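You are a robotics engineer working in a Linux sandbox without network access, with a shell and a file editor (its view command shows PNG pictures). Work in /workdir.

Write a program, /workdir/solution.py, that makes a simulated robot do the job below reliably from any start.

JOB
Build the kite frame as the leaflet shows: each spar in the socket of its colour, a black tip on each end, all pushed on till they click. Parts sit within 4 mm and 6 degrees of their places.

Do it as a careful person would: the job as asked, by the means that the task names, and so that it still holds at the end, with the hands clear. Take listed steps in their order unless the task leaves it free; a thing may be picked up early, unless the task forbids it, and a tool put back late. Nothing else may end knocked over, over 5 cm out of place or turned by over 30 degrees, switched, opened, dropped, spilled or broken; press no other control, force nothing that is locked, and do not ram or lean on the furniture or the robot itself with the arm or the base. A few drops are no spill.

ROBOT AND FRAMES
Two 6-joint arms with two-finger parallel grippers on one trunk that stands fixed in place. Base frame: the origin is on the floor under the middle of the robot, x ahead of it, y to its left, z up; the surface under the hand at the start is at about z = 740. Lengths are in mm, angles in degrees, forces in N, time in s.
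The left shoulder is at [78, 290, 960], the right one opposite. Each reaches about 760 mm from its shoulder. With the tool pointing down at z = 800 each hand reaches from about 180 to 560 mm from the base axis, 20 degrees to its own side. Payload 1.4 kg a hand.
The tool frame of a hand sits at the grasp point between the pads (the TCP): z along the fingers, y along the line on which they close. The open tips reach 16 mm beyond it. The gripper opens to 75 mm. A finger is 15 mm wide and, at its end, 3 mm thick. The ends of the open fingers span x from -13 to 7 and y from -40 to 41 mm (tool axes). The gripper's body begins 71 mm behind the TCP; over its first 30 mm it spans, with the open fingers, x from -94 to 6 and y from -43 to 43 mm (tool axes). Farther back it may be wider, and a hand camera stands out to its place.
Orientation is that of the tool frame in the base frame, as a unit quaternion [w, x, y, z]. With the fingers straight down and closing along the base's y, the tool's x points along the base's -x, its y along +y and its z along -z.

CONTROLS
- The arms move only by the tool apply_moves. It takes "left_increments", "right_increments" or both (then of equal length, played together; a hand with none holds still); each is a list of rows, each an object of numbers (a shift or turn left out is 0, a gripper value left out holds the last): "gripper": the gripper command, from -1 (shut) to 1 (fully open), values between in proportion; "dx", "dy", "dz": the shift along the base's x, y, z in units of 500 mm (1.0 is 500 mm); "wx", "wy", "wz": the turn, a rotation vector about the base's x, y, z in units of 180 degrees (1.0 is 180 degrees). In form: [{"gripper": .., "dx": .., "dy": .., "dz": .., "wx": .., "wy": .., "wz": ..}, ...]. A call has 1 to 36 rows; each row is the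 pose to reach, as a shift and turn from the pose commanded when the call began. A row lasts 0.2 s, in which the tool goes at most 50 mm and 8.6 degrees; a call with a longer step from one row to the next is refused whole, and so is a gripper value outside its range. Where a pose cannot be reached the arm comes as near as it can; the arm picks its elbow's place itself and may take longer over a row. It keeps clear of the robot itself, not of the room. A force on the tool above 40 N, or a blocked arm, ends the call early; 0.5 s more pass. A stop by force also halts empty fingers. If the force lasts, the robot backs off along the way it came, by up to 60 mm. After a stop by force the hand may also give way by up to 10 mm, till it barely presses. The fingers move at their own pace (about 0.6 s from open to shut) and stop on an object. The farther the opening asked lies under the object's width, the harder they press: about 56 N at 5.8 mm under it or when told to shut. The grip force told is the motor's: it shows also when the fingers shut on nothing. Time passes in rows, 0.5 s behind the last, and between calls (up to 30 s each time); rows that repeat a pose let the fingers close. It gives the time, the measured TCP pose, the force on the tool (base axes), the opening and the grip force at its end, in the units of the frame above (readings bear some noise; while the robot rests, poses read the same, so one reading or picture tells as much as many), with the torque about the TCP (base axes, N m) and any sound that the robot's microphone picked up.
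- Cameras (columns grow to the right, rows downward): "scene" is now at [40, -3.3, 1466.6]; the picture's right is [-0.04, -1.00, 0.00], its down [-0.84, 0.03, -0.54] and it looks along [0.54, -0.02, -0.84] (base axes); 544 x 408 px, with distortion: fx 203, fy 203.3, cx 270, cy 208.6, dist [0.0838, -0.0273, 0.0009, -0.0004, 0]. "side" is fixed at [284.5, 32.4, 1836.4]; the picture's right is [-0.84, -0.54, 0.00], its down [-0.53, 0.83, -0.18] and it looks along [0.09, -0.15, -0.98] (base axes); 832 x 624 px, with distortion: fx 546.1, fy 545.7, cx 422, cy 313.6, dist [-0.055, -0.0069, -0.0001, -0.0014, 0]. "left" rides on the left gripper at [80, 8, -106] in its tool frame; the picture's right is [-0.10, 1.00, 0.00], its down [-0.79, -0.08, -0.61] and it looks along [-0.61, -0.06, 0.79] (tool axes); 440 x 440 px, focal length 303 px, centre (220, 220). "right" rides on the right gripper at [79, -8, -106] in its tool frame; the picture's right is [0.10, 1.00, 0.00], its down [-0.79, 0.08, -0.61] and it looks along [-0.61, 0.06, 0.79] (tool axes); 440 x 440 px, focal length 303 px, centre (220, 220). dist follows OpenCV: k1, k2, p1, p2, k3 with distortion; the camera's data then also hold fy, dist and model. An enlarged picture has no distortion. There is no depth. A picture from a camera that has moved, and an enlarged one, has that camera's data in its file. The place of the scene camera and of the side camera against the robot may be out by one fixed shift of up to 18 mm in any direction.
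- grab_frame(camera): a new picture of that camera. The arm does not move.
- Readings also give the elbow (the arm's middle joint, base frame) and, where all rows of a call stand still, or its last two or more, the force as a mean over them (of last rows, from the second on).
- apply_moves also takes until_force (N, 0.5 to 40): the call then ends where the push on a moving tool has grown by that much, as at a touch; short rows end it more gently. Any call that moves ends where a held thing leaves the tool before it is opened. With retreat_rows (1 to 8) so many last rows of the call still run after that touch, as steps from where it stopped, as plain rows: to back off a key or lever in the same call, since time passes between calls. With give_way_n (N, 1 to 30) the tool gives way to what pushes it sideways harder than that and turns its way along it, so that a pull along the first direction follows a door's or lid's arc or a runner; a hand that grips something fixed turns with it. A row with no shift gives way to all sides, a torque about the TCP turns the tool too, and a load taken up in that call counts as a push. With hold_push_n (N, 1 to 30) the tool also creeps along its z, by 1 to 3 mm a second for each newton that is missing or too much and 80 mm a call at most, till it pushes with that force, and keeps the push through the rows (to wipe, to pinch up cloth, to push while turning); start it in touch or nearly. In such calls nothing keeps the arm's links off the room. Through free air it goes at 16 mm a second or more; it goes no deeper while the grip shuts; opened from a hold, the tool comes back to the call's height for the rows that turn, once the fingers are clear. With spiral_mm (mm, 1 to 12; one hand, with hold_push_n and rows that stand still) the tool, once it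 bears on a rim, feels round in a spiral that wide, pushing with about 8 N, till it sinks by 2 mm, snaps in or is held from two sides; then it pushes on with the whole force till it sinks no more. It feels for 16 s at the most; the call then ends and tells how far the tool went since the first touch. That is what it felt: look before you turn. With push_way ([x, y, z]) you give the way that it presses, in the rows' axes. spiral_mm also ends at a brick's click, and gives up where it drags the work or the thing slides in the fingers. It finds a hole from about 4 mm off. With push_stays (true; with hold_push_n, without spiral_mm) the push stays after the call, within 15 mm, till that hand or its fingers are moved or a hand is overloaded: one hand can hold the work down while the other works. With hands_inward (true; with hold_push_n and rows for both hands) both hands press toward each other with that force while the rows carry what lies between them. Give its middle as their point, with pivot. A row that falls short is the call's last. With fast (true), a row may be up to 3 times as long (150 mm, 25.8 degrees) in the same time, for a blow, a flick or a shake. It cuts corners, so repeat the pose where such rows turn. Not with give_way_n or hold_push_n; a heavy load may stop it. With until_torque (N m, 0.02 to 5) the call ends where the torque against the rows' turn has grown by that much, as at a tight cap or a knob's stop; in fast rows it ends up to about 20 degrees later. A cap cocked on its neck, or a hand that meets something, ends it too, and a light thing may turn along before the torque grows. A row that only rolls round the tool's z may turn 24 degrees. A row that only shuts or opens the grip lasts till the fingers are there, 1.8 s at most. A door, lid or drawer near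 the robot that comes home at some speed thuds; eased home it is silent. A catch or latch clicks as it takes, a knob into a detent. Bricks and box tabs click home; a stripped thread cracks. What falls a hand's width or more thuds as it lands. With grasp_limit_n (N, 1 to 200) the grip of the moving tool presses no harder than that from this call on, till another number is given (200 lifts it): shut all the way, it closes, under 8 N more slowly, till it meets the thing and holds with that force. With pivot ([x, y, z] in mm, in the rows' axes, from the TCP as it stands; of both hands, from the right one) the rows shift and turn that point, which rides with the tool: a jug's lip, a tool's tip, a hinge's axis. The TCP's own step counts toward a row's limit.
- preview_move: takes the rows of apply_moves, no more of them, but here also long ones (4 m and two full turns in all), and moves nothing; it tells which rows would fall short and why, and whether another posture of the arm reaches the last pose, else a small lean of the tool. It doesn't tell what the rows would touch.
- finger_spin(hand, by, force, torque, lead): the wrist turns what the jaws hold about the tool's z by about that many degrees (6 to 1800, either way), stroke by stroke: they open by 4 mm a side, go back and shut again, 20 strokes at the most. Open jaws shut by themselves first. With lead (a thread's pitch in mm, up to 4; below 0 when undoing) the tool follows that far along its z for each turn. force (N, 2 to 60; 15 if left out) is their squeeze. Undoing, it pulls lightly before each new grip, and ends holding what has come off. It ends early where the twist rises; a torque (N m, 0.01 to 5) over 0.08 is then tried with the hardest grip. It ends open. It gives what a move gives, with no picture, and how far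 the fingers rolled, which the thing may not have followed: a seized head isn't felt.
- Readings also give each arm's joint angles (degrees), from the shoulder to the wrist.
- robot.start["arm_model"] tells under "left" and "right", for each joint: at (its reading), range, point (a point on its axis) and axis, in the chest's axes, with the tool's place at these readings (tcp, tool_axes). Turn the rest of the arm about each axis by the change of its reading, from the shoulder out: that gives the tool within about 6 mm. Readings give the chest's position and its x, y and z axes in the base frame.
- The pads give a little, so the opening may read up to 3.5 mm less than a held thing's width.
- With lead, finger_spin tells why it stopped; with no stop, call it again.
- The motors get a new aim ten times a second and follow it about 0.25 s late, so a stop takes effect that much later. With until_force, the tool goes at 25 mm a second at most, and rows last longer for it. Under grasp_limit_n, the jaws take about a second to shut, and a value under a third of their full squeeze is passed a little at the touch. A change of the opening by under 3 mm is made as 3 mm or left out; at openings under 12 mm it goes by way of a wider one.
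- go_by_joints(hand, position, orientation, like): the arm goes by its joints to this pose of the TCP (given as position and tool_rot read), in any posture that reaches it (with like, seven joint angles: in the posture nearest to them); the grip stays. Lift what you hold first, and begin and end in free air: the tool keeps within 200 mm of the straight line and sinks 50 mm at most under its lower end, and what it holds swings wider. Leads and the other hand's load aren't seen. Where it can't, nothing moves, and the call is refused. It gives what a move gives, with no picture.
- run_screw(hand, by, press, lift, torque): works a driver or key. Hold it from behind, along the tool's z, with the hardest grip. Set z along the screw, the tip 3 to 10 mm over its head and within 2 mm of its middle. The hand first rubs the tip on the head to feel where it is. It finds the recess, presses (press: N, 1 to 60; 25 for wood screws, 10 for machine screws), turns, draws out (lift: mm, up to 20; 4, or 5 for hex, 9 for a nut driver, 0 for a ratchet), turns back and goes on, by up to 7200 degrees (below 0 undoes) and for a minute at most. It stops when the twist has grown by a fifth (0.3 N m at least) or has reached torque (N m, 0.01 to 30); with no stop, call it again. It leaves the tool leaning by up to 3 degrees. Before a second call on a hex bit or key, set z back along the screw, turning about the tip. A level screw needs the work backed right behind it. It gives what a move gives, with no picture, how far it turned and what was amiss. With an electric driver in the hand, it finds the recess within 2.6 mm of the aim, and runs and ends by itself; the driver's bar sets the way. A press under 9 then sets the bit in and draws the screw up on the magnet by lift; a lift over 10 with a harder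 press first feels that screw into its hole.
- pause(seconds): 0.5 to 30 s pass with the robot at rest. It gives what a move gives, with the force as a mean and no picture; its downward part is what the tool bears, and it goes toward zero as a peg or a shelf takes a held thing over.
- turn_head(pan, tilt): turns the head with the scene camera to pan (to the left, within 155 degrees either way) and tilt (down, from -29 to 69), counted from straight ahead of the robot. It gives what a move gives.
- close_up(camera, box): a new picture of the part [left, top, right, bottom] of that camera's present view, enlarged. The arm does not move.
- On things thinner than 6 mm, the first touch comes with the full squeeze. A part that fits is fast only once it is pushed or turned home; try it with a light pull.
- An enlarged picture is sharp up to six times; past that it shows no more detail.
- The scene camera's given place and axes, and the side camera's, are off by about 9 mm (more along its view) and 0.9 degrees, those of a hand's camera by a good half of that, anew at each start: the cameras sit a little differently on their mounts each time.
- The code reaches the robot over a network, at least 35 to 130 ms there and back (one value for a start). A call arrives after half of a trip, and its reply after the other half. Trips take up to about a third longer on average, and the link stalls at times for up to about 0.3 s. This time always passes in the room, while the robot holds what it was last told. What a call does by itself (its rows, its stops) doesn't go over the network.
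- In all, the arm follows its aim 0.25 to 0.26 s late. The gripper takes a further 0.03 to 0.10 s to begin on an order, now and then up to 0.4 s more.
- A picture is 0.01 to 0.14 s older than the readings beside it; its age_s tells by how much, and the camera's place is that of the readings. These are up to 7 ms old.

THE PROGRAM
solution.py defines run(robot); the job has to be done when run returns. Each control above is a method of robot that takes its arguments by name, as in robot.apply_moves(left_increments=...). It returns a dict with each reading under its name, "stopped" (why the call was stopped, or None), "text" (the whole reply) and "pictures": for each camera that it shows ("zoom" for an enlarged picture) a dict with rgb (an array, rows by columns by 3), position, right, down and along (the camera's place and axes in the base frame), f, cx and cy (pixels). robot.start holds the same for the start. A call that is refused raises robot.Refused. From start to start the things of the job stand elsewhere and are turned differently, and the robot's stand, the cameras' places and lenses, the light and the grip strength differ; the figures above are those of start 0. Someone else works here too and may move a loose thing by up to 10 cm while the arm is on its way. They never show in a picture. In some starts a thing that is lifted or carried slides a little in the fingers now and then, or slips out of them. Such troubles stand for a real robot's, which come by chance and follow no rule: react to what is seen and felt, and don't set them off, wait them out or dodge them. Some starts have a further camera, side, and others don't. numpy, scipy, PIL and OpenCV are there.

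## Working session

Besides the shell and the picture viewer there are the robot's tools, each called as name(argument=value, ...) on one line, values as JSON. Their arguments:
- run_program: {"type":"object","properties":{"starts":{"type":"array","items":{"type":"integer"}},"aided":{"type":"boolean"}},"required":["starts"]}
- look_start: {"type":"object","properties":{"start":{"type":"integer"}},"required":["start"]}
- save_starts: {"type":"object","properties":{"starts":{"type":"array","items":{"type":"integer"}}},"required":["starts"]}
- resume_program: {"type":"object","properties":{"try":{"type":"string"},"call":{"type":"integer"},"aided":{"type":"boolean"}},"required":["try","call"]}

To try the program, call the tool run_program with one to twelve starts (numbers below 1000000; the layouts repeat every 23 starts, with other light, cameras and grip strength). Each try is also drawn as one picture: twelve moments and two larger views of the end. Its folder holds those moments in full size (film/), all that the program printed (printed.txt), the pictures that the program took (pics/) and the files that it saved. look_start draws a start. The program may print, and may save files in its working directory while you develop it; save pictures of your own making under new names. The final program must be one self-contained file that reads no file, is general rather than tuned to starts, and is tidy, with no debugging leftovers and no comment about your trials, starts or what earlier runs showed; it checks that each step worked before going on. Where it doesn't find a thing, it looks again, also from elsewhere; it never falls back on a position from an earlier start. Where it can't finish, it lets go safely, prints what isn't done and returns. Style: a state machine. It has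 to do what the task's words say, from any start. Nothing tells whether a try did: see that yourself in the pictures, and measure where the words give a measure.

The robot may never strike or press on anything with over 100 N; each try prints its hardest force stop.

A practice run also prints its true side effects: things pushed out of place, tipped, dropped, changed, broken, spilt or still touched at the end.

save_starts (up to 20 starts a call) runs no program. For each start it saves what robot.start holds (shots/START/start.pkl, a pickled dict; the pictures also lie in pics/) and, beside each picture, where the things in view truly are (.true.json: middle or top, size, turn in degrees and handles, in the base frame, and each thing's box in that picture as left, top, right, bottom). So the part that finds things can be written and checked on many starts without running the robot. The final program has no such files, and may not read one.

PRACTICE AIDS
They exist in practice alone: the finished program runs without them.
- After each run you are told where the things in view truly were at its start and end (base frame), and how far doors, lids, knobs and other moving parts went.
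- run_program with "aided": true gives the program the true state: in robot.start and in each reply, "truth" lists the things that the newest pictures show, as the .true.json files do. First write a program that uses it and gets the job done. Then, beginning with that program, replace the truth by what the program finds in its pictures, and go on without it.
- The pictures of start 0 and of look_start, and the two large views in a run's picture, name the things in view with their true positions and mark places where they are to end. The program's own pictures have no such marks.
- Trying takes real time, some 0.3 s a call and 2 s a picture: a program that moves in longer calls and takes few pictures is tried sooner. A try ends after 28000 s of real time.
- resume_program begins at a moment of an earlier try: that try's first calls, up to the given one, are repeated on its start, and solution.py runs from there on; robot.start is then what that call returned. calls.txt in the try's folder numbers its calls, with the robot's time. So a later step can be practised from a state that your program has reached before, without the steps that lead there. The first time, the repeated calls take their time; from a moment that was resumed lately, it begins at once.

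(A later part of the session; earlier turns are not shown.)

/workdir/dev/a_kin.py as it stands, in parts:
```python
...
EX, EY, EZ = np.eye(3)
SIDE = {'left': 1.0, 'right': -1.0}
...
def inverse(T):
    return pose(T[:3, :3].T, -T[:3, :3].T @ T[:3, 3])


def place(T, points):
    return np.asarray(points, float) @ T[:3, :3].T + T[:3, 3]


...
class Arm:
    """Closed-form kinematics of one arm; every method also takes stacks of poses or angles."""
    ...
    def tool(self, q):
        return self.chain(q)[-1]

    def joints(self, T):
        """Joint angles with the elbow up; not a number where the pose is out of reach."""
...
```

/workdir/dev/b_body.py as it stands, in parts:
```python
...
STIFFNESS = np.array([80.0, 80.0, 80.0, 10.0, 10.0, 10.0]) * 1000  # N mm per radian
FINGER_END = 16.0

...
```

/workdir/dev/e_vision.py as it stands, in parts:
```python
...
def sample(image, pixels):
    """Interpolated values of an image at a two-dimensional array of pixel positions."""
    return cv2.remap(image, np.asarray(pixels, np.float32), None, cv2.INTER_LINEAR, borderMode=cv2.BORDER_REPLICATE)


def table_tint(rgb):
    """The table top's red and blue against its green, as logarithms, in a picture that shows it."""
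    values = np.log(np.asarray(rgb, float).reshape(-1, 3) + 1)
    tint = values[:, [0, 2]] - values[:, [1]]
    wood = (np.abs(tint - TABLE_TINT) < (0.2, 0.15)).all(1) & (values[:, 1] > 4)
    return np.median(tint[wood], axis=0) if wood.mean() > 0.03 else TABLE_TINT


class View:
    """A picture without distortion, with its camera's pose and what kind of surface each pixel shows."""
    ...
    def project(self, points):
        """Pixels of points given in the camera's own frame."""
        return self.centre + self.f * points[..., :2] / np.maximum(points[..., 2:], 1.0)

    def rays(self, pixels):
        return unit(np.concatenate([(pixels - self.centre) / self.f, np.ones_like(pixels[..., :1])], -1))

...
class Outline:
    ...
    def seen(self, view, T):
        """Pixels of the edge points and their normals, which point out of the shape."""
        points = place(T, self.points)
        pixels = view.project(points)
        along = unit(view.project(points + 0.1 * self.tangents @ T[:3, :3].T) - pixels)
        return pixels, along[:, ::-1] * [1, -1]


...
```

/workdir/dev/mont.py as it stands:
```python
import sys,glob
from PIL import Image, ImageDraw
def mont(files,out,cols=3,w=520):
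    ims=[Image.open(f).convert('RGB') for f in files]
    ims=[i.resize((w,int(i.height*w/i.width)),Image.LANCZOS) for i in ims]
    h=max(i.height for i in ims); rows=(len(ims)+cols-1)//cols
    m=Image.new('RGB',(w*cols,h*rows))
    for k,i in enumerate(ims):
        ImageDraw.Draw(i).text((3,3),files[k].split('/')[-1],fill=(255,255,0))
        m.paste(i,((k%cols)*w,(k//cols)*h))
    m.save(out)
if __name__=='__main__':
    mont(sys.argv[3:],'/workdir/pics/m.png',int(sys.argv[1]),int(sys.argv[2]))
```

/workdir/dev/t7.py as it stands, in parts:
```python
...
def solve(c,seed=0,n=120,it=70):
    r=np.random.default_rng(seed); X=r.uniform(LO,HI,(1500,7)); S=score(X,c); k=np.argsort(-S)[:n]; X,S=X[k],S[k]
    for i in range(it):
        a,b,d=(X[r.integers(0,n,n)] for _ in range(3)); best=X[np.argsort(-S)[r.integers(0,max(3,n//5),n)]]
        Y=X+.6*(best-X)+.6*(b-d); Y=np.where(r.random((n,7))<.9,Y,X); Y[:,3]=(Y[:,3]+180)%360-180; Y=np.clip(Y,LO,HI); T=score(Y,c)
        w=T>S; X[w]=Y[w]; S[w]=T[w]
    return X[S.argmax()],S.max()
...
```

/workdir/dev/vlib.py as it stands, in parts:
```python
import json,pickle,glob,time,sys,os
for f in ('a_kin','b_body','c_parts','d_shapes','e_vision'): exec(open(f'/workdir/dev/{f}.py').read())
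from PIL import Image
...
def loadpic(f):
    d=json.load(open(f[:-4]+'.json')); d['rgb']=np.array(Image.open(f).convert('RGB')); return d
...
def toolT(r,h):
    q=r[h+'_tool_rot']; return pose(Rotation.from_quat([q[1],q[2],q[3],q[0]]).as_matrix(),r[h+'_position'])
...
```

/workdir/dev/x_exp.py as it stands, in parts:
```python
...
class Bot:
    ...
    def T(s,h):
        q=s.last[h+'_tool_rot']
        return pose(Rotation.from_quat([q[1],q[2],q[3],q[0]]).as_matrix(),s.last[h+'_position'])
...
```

View /workdir/pics/m.png

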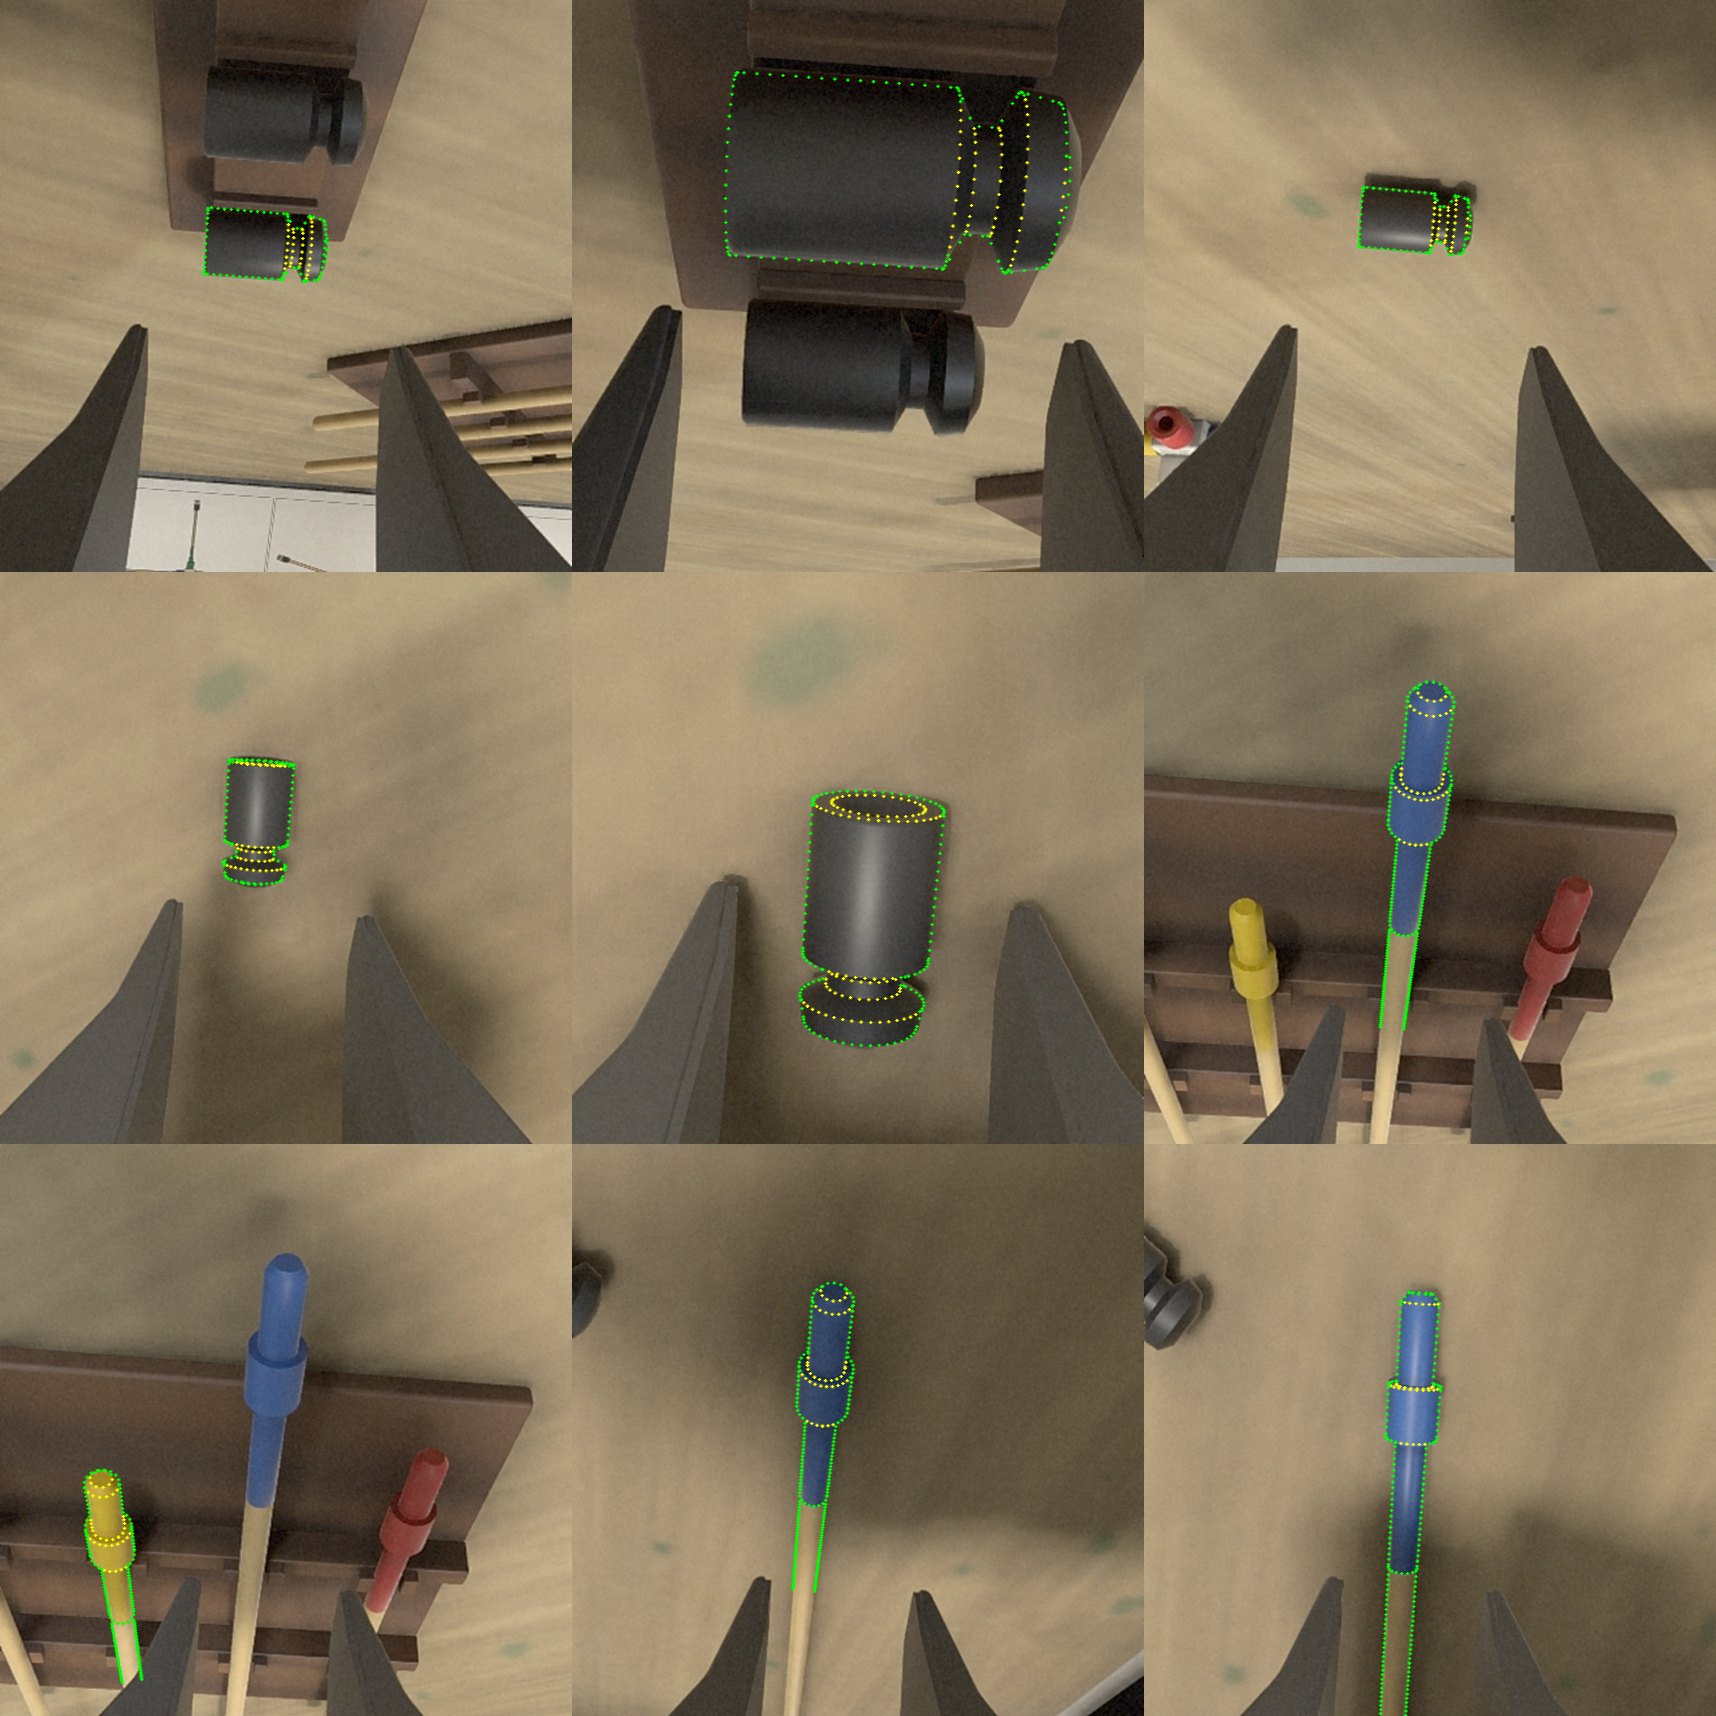

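```bash
cd /workdir; cat > dev/f_calib.py <<'E'


def fingertip(view, expected):
    """The pixel of a fingertip's apex near the expected one, or None unless a clean dark wedge stands there."""
    zoom = view.f / 300
    offsets = np.arange(-55, 55, 0.25) * zoom
    grid = np.dstack(np.meshgrid(offsets, offsets)) + expected
    light = sample(cv2.GaussianBlur(view.rgb.mean(2), (0, 0), 0.6 * zoom), grid)
    level = np.exp(cv2.threshold((40 * np.log(light + 10)).astype(np.uint8), 0, 1, cv2.THRESH_OTSU)[0] / 40) - 10
    for _ in range(2):
        labels = cv2.connectedComponents((light < level).astype(np.uint8))[1]
        finger = labels == np.bincount(labels[-1], minlength=2)[1:].argmax() + 1
        top = finger.any(1).argmax()
        if not 16 <= top < len(offsets) - 70 or not finger.any():
            return None
        column = int(np.flatnonzero(finger[top + 6]).mean())
        level = (light[top - 16:top - 8, column].mean() + np.median(light[top:top + 40][finger[top:top + 40]])) / 2
    widths = finger[[top + 12, top + 32, top + 64]].sum(1) / 4
    if not ((widths > (4, 6.5, 10)) & (widths < (10, 15, 23))).all():
        return None
    return expected + [offsets[0] + np.flatnonzero(finger[top + 6]).mean() * 0.25 * zoom, offsets[top]]


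def camera_error(view, tool, opening):
    """How far a hand's camera truly sits from its given place (tool axes), or None if that cannot be seen."""
    apexes = place(inverse(view.T) @ tool, FINGER_APEX * [[1, -1, 1], [1, 1, 1]] + np.outer([-1, 1], EY) * opening / 2)
    pixels = [fingertip(view, pixel) for pixel in view.project(apexes)]
    if any(pixel is None for pixel in pixels):
        return None
    across = [np.eye(3) - np.outer(ray, ray) for ray in view.rays(np.array(pixels))]
    error = np.linalg.solve(sum(across), sum(P @ apex for P, apex in zip(across, apexes)))
    if np.abs(view.project(apexes - error) - pixels).max() > view.f / 120 or np.linalg.norm(error) > 32:
        return None
    return tool[:3, :3].T @ view.T[:3, :3] @ error
E
sed -i 's/^FINGER_END = 16.0/FINGER_END = 16.0\nFINGER_APEX = np.array([5.5, 1.2, 15.7])  # the point of a finger that its camera sees highest/' dev/b_body.py
sed -i "s/'d_shapes','e_vision')/'d_shapes','e_vision','f_calib')/" dev/vlib.py
cat > dev/t11.py <<'E'
exec(open('/workdir/dev/vlib.py').read())
for i in range(23):
    s=pickle.load(open(f'shots/{i}/start.pkl','rb'))
    o=[]
    for h in SIDE:
        p=s['pictures'][h]; v=View(p,table_tint(p['rgb'])); o.append(camera_error(v,toolT(s,h),s[h+'_gripper_width']))
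    print(i,*o,p['f'])
log=pickle.load(open('runs/016_start0/log.pkl','rb'))
for f in sorted(glob.glob('runs/016_start0/pics/*_zoom.png')+glob.glob('runs/016_start0/pics/0[1-9]*_right.png')):
    n=int(f.split('/')[-1][:3]); name,k,r=log[n-1]
    if k['camera']!='right': continue
    j=n-1
    while 'right_position' not in log[j][2]: j-=1
    r=log[j][2]; v=View(loadpic(f),TABLE_TINT); print(n,r['right_gripper_width'],camera_error(v,toolT(r,'right'),r['right_gripper_width']))
E
python3 dev/t11.py
```

```text
0 [-0.97 -2.71  4.48] None 302.7
1 None None 302.7
2 None [-1.86  1.03 -4.61] 302.7
3 None [-3.73  0.17 -3.52] 302.7
4 None None 302.7
5 None None 302.7
6 None None 302.7
7 None [ 0.93 -5.29 -5.4 ] 302.7
8 None None 302.7
9 None [ 3.71 -6.46 -3.37] 302.7
10 None [ 3.43  6.2  -2.28] 302.7
11 None [-0.2  -4.    2.14] 302.7
12 None [ 4.22 -0.78  0.  ] 302.7
13 None None 302.7
14 None None 302.7
15 None None 302.7
16 [-3.72  1.39  5.54] None 302.7
17 None None 302.7
18 [ 1.   -6.57 -0.61] [ 3.07  0.45 -2.95] 302.7
19 None None 302.7
20 [-6.69  4.8  -7.41] None 302.7
21 [-0.36 -8.    1.55] None 302.7
22 [-1.92 -2.08  3.03] None 302.7Traceback (most recent call last):
  File "/workdir/dev/t11.py", line 11, in <module>
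    if k['camera']!='right': continue
       ~^^^^^^^^^^
KeyError: 'camera'
```

```bash
cd /workdir; head -12 runs/016_start0/calls.txt | cut -c1-150; cat > /tmp/dbg.py <<'E'
exec(open('/workdir/dev/vlib.py').read())
src=open('/workdir/dev/f_calib.py').read()
src=src.replace("            return None\n        column","            print('top',top,end=' ');return None\n        column").replace("    if not ((widths","    print(widths,end=' ')\n    if not ((widths").replace("    if np.abs(view.project","    print((view.project(apexes - error) - pixels).ravel(),end=' ')\n    if np.abs(view.project")
exec(src)
for i in range(12):
    s=pickle.load(open(f'shots/{i}/start.pkl','rb'))
    for h in SIDE:
        p=s['pictures'][h]; v=View(p,table_tint(p['rgb'])); print(i,h,camera_error(v,toolT(s,h),s[h+'_gripper_width']))
E
python3 /tmp/dbg.py
```

```text
1 2.5 s apply_moves
2 2.6 s grab_frame
3 5.8 s apply_moves
4 5.9 s close_up
5 6.1 s close_up
6 9.8 s apply_moves
7 9.9 s close_up
8 10.0 s close_up
9 11.3 s apply_moves
10 11.4 s close_up
11 12.8 s apply_moves
12 12.9 s close_up
[ 8.75 13.75 21.75] [ 8.25 13.25 21.  ] [-0.07 -0.58  0.03  0.6 ] 0 left [-0.97 -2.71  4.48]
top 0 [ 8.75 18.25 37.75] 0 right None
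[ 9.5 15.5 24.5] [ 9.25 14.5  22.  ] 1 left None
top 0 [ 9.75 15.   24.5 ] 1 right None
[ 8.   13.   20.75] top 0 2 left None
[ 8.75 12.75 20.25] [ 8.25 13.5  21.5 ] [ 0.02 -0.53 -0.06  0.51] 2 right [-1.86  1.03 -4.61]
[ 9.25 14.25 23.25] [ 8.5  12.75 20.  ] 3 left None
[ 8.5 12.5 20.5] [ 8.75 14.   22.5 ] [-0.01  0.23  0.03 -0.22] 3 right [-3.73  0.17 -3.52]
[ 8.   12.75 20.  ] [ 9.25 25.25 42.75] 4 left None
[ 8.   12.25 18.75] top 0 4 right None
[ 9.  19.  34.5] [ 8.5  13.   20.25] 5 left None
top 0 [ 8.25 14.   22.5 ] 5 right None
[ 9.   35.75 44.5 ] [ 8.75 13.   20.75] 6 left None
[ 8.25 13.   20.75] [32.25 34.   34.5 ] 6 right None
[ 8.  13.  21.5] [ 8.25 28.25 30.75] 7 left None
[ 8.   11.75 18.25] [ 8.   13.75 22.  ] [-0.03  0.44  0.05 -0.43] 7 right [ 0.93 -5.29 -5.4 ]
[ 8.5 13.5 22. ] [14.5  42.25 24.75] 8 left None
[ 9.  13.5 19.5] [26.5  40.75 20.5 ] 8 right None
[ 9.   14.75 23.5 ] [ 9.   14.25 22.  ] 9 left None
[ 8.   11.75 17.5 ] [ 8.5 14.  22.5] [-0.    0.06  0.01 -0.06] 9 right [ 3.71 -6.46 -3.37]
[ 8.25 13.25 21.25] [0.5  4.25 6.  ] 10 left None
[ 8.75 13.25 20.25] [ 7.75 12.5  19.5 ] [ 0.01 -0.3  -0.03  0.29] 10 right [ 3.43  6.2  -2.28]
[ 8.75 13.25 21.5 ] top 0 11 left None
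[ 8.5 12.5 19. ] [ 8.5  13.75 21.75] [-0.01  0.22  0.03 -0.22] 11 right [-0.2  -4.    2.14]
```

```bash
cd /workdir; sed -i 's/(widths > (4, 6.5, 10)) \& (widths < (10, 15, 23))/(widths > (6, 9.5, 15)) \& (widths < (11, 17, 27))/' dev/f_calib.py
cat >> dev/vlib.py <<'E'
def runpic(run,n):
    """picture number n of a run, with the readings before it"""
    log=pickle.load(open(f'/workdir/runs/{run}/log.pkl','rb')); f=glob.glob(f'/workdir/runs/{run}/pics/{n:03d}_*.png')[0]
    return loadpic(f),log
E
cat > dev/t11.py <<'E'
exec(open('/workdir/dev/vlib.py').read())
log=pickle.load(open('runs/016_start0/log.pkl','rb'))
print([(i+1,l[0][0]) for i,l in enumerate(log)][:14])
for f in sorted(glob.glob('runs/016_start0/pics/*_zoom.png')+glob.glob('runs/016_start0/pics/0[0-9][1-9]_right.png')):
    n=int(f.split('/')[-1][:3]); p=loadpic(f)
    c=[(np.linalg.norm(place(toolT(r,'right'),[79,-8,-106])-p['position']),abs(j-n),r) for j,(_,_,r) in enumerate(log) if 'right_position' in r and n-8<j<n]
    d,_,r=min(c,key=lambda x:(round(x[0]),x[1]))
    if d>3: continue
    v=View(p,TABLE_TINT); print(n,r['right_gripper_width'],camera_error(v,toolT(r,'right'),r['right_gripper_width']))
E
python3 dev/t11.py; cat runs/016_start0/pics/033_zoom.json
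```

```text
[(1, 'a'), (2, 'g'), (3, 'a'), (4, 'c'), (5, 'c'), (6, 'a'), (7, 'c'), (8, 'c'), (9, 'a'), (10, 'c'), (11, 'a'), (12, 'c'), (13, 'a'), (14, 'a')]
2 41.9 None
5 41.9 None
8 41.9 [-3.61 -1.17  9.14]
12 25.1 None
14 25.1 None
18 25.1 None
20 25.1 None
22 25.1 None
25 40.2 [-3.19 -1.06  8.27]
28 40.2 [-3.85 -1.14  8.55]
33 12.8 None
40 39.8 None
{"position": [373.6, -110.6, 882.5], "right": [-0.4288, -0.9032, 0.0172], "down": [-0.83, 0.4015, 0.387], "along": [-0.3564, 0.1517, -0.9219], "f": 951.3, "cx": 220.0, "cy": 345.7, "age_s": 0.045}Traceback (most recent call last):
  File "/workdir/dev/t11.py", line 7, in <module>
    d,_,r=min(c,key=lambda x:(round(x[0]),x[1]))
          ~~~^^^^^^^^^^^^^^^^^^^^^^^^^^^^^^^^^^^
ValueError: min() iterable argument is empty
```

```bash
cd /workdir; python3 - <<'E'
exec(open('/workdir/dev/vlib.py').read())
s=pickle.load(open('shots/3/start.pkl','rb'))
print([k for k in s]); print(json.dumps(s['arm_model']['left'])[:1100]); print(s['chest position'],s['chest axes'])
for i in range(23):
    s=pickle.load(open(f'shots/{i}/start.pkl','rb')); o=[]
    for h in SIDE:
        q=Arm([60,300*SIDE[h],960]).joints(toolT(s,h)); a=s[h+'_joint angles']
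        o.append(np.abs(np.degrees(q)-np.abs(np.delete(a,2))*np.sign(q)).max().round(1))
    th=json.load(open(f'shots/{i}/pics/000_scene.true.json'))['things']
    print(i,o,s['chest position'],np.round(s['left_position']),np.round(s['right_position']),list(s['pictures']),np.round(s['pictures']['scene']['position']),s['pictures']['scene']['rgb'].shape[1],s['pictures']['scene']['f'])
E
python3 dev/mont.py 3 500 runs/016_start0/pics/0{06,09,14}_zoom.png
```

```text
['stopped', 'text', 'time', 'left_position', 'left_tool_rot', 'left_ft_force', 'left_wrist_torque', 'left_gripper_width', 'left_grasp_force', 'left_joint angles', 'left_elbow', 'right_position', 'right_tool_rot', 'right_ft_force', 'right_wrist_torque', 'right_gripper_width', 'right_grasp_force', 'right_joint angles', 'right_elbow', 'chest position', 'chest axes', 'pictures', 'arm_model']
{"at": [12.86, 8.69, 0.0, 99.54, 71.59, 89.44, 12.77], "range": [[-148.0, 173.0], [-88.0, 118.0], [0.0, 0.0], [2.0, 175.0], [-88.0, 88.0], [2.0, 178.0], [-118.0, 118.0]], "point": [[60.0, 300.0, -40.9], [79.5, 295.5, 0.0], [79.5, 295.5, 0.0], [118.4, 286.6, 261.0], [363.6, 230.7, 241.3], [402.3, 221.8, 167.4], [363.8, 230.3, 132.0]], "axis": [[0.0, 0.0, -1.0], [0.2226, 0.9749, 0.0], [0.0, 0.0, 0.0], [0.2226, 0.9749, 0.0], [0.2226, 0.9749, 0.0], [0.9749, -0.2226, 0.0032], [-0.0009, 0.0102, 0.9999]], "slides": [false, false, false, false, false, false, false], "tcp": [319.9, 229.0, 1.0], "tool_axes": [[-1.0, 0.0017, -0.0009], [0.0017, 0.9999, -0.0102], [0.0009, -0.0102, -0.9999]]}
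[-0.0, -0.1, 960.0] [[1.0, -0.0004, 0.0], [0.0004, 1.0, 0.0], [0.0, 0.0, 1.0]]
0 [np.float64(89.1), np.float64(90.0)] [-0.1, 0.0, 959.9] [300. 144. 962.] [ 264. -460. 1022.] ['scene', 'right', 'left', 'side'] [  40.   -3. 1467.] 544 203.0
1 [np.float64(89.8), np.float64(90.0)] [-0.1, 0.1, 959.9] [ 323.  228. 1012.] [322. -89. 962.] ['scene', 'right', 'left', 'side'] [ 647.   51. 1851.] 544 399.3
2 [np.float64(90.0), np.float64(90.0)] [0.1, 0.0, 959.9] [267. 458. 960.] [ 259. -469.  960.] ['scene', 'right', 'left', 'side'] [ 259.   49. 1824.] 544 440.0
3 [np.float64(88.9), np.float64(90.0)] [-0.0, -0.1, 960.0] [320. 229. 961.] [ 290. -415.  959.] ['scene', 'right', 'left', 'side'] [ 244.  -38. 1791.] 544 433.8
4 [np.float64(90.0), np.float64(89.2)] [-0.1, 0.1, 960.1] [372. 200. 962.] [322. -82. 962.] ['scene', 'right', 'left', 'side'] [ 131.   85. 2033.] 544 547.3
5 [np.float64(89.0), np.float64(90.0)] [0.0, 0.1, 959.9] [319.  95. 962.] [ 260. -466.  981.] ['scene', 'right', 'left', 'side'] [ 219.  -36. 1780.] 544 404.4
6 [np.float64(89.9), np.float64(89.9)] [0.0, 0.0, 960.1] [321.  84. 962.] [ 234. -492. 1006.] ['scene', 'right', 'left', 'side'] [ 377.    7. 1832.] 544 388.7
7 [np.float64(89.0), np.float64(89.9)] [-0.1, -0.2, 960.0] [290. 164. 986.] [ 286. -423.  960.] ['scene', 'right', 'left', 'side'] [ 141.  126. 2163.] 544 547.3
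8 [np.float64(89.9), np.float64(90.0)] [-0.0, 0.1, 960.1] [301. 305. 961.] [ 308. -373.  959.] ['scene', 'right', 'left', 'side'] [  52.  629. 1506.] 544 406.5
9 [np.float64(90.1), np.float64(90.0)] [-0.1, -0.2, 960.0] [246. 483. 982.] [ 280. -443.  983.] ['scene', 'right', 'left', 'side'] [ 276.  -93. 1848.] 544 406.7
10 [np.float64(90.0), np.float64(90.0)] [-0.0, 0.0, 959.9] [260. 466. 959.] [ 266. -460.  960.] ['scene', 'right', 'left', 'side'] [ 164.  238. 2137.] 544 547.3
11 [np.float64(90.0), np.float64(90.0)] [0.0, -0.1, 960.0] [ 230.  501. 1019.] [ 288. -422.  993.] ['scene', 'right', 'left', 'side'] [ 167. -194. 1791.] 544 405.4
12 [np.float64(89.3), np.float64(90.0)] [0.1, -0.0, 959.8] [307. 130. 991.] [ 260. -464. 1002.] ['scene', 'right', 'left', 'side'] [  38.  -15. 1466.] 544 238.5
13 [np.float64(89.1), np.float64(0.1)] [-0.0, -0.1, 960.1] [308. 128. 961.] [ 264. -462.  962.] ['scene', 'right', 'left', 'side'] [ 218.  110. 1774.] 544 436.4
14 [np.float64(90.1), np.float64(90.0)] [-0.0, 0.1, 960.1] [331. 301. 960.] [ 302. -392.  960.] ['scene', 'right', 'left', 'side'] [ 279.  289. 1755.] 544 360.5
15 [np.float64(90.0), np.float64(90.1)] [-0.1, -0.1, 959.9] [248. 481. 960.] [ 277. -443.  960.] ['scene', 'right', 'left', 'side'] [ 158.  -46. 1817.] 544 398.9
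16 [np.float64(90.1), np.float64(90.1)] [0.1, -0.0, 959.9] [346. 190. 961.] [ 288. -420.  993.] ['scene', 'right', 'left', 'side'] [ 137. -173. 2118.] 544 489.7
17 [np.float64(90.1), np.float64(90.0)] [0.1, 0.0, 960.0] [318. 108. 961.] [ 233. -500.  992.] ['scene', 'right', 'left', 'side'] [ 233.  177. 1738.] 544 384.4
18 [np.float64(89.0), np.float64(90.0)] [0.1, -0.0, 959.8] [ 298.  149. 1026.] [ 275. -439.  957.] ['scene', 'right', 'left', 'side'] [ 407.   -8. 1850.] 544 406.0
19 [np.float64(88.6), np.float64(90.1)] [0.0, 0.0, 959.9] [323. 224. 961.] [ 298. -400.  960.] ['scene', 'right', 'left', 'side'] [ 332.   36. 1816.] 544 421.8
20 [np.float64(90.0), np.float64(90.1)] [-0.0, 0.1, 959.9] [ 333.  276. 1000.] [ 297. -407.  960.] ['scene', 'right', 'left', 'side'] [ 579.  175. 1877.] 544 405.8
21 [np.float64(90.0), np.float64(90.0)] [0.0, 0.1, 960.1] [242. 488. 996.] [ 281. -436.  960.] ['scene', 'right', 'left', 'side'] [ 293.  112. 1861.] 544 426.2
22 [np.float64(89.0), np.float64(90.0)] [0.0, -0.0, 960.2] [300. 145. 961.] [ 267. -462.  993.] ['scene', 'right', 'left', 'side'] [ 176. -505. 1655.] 544 445.8
```

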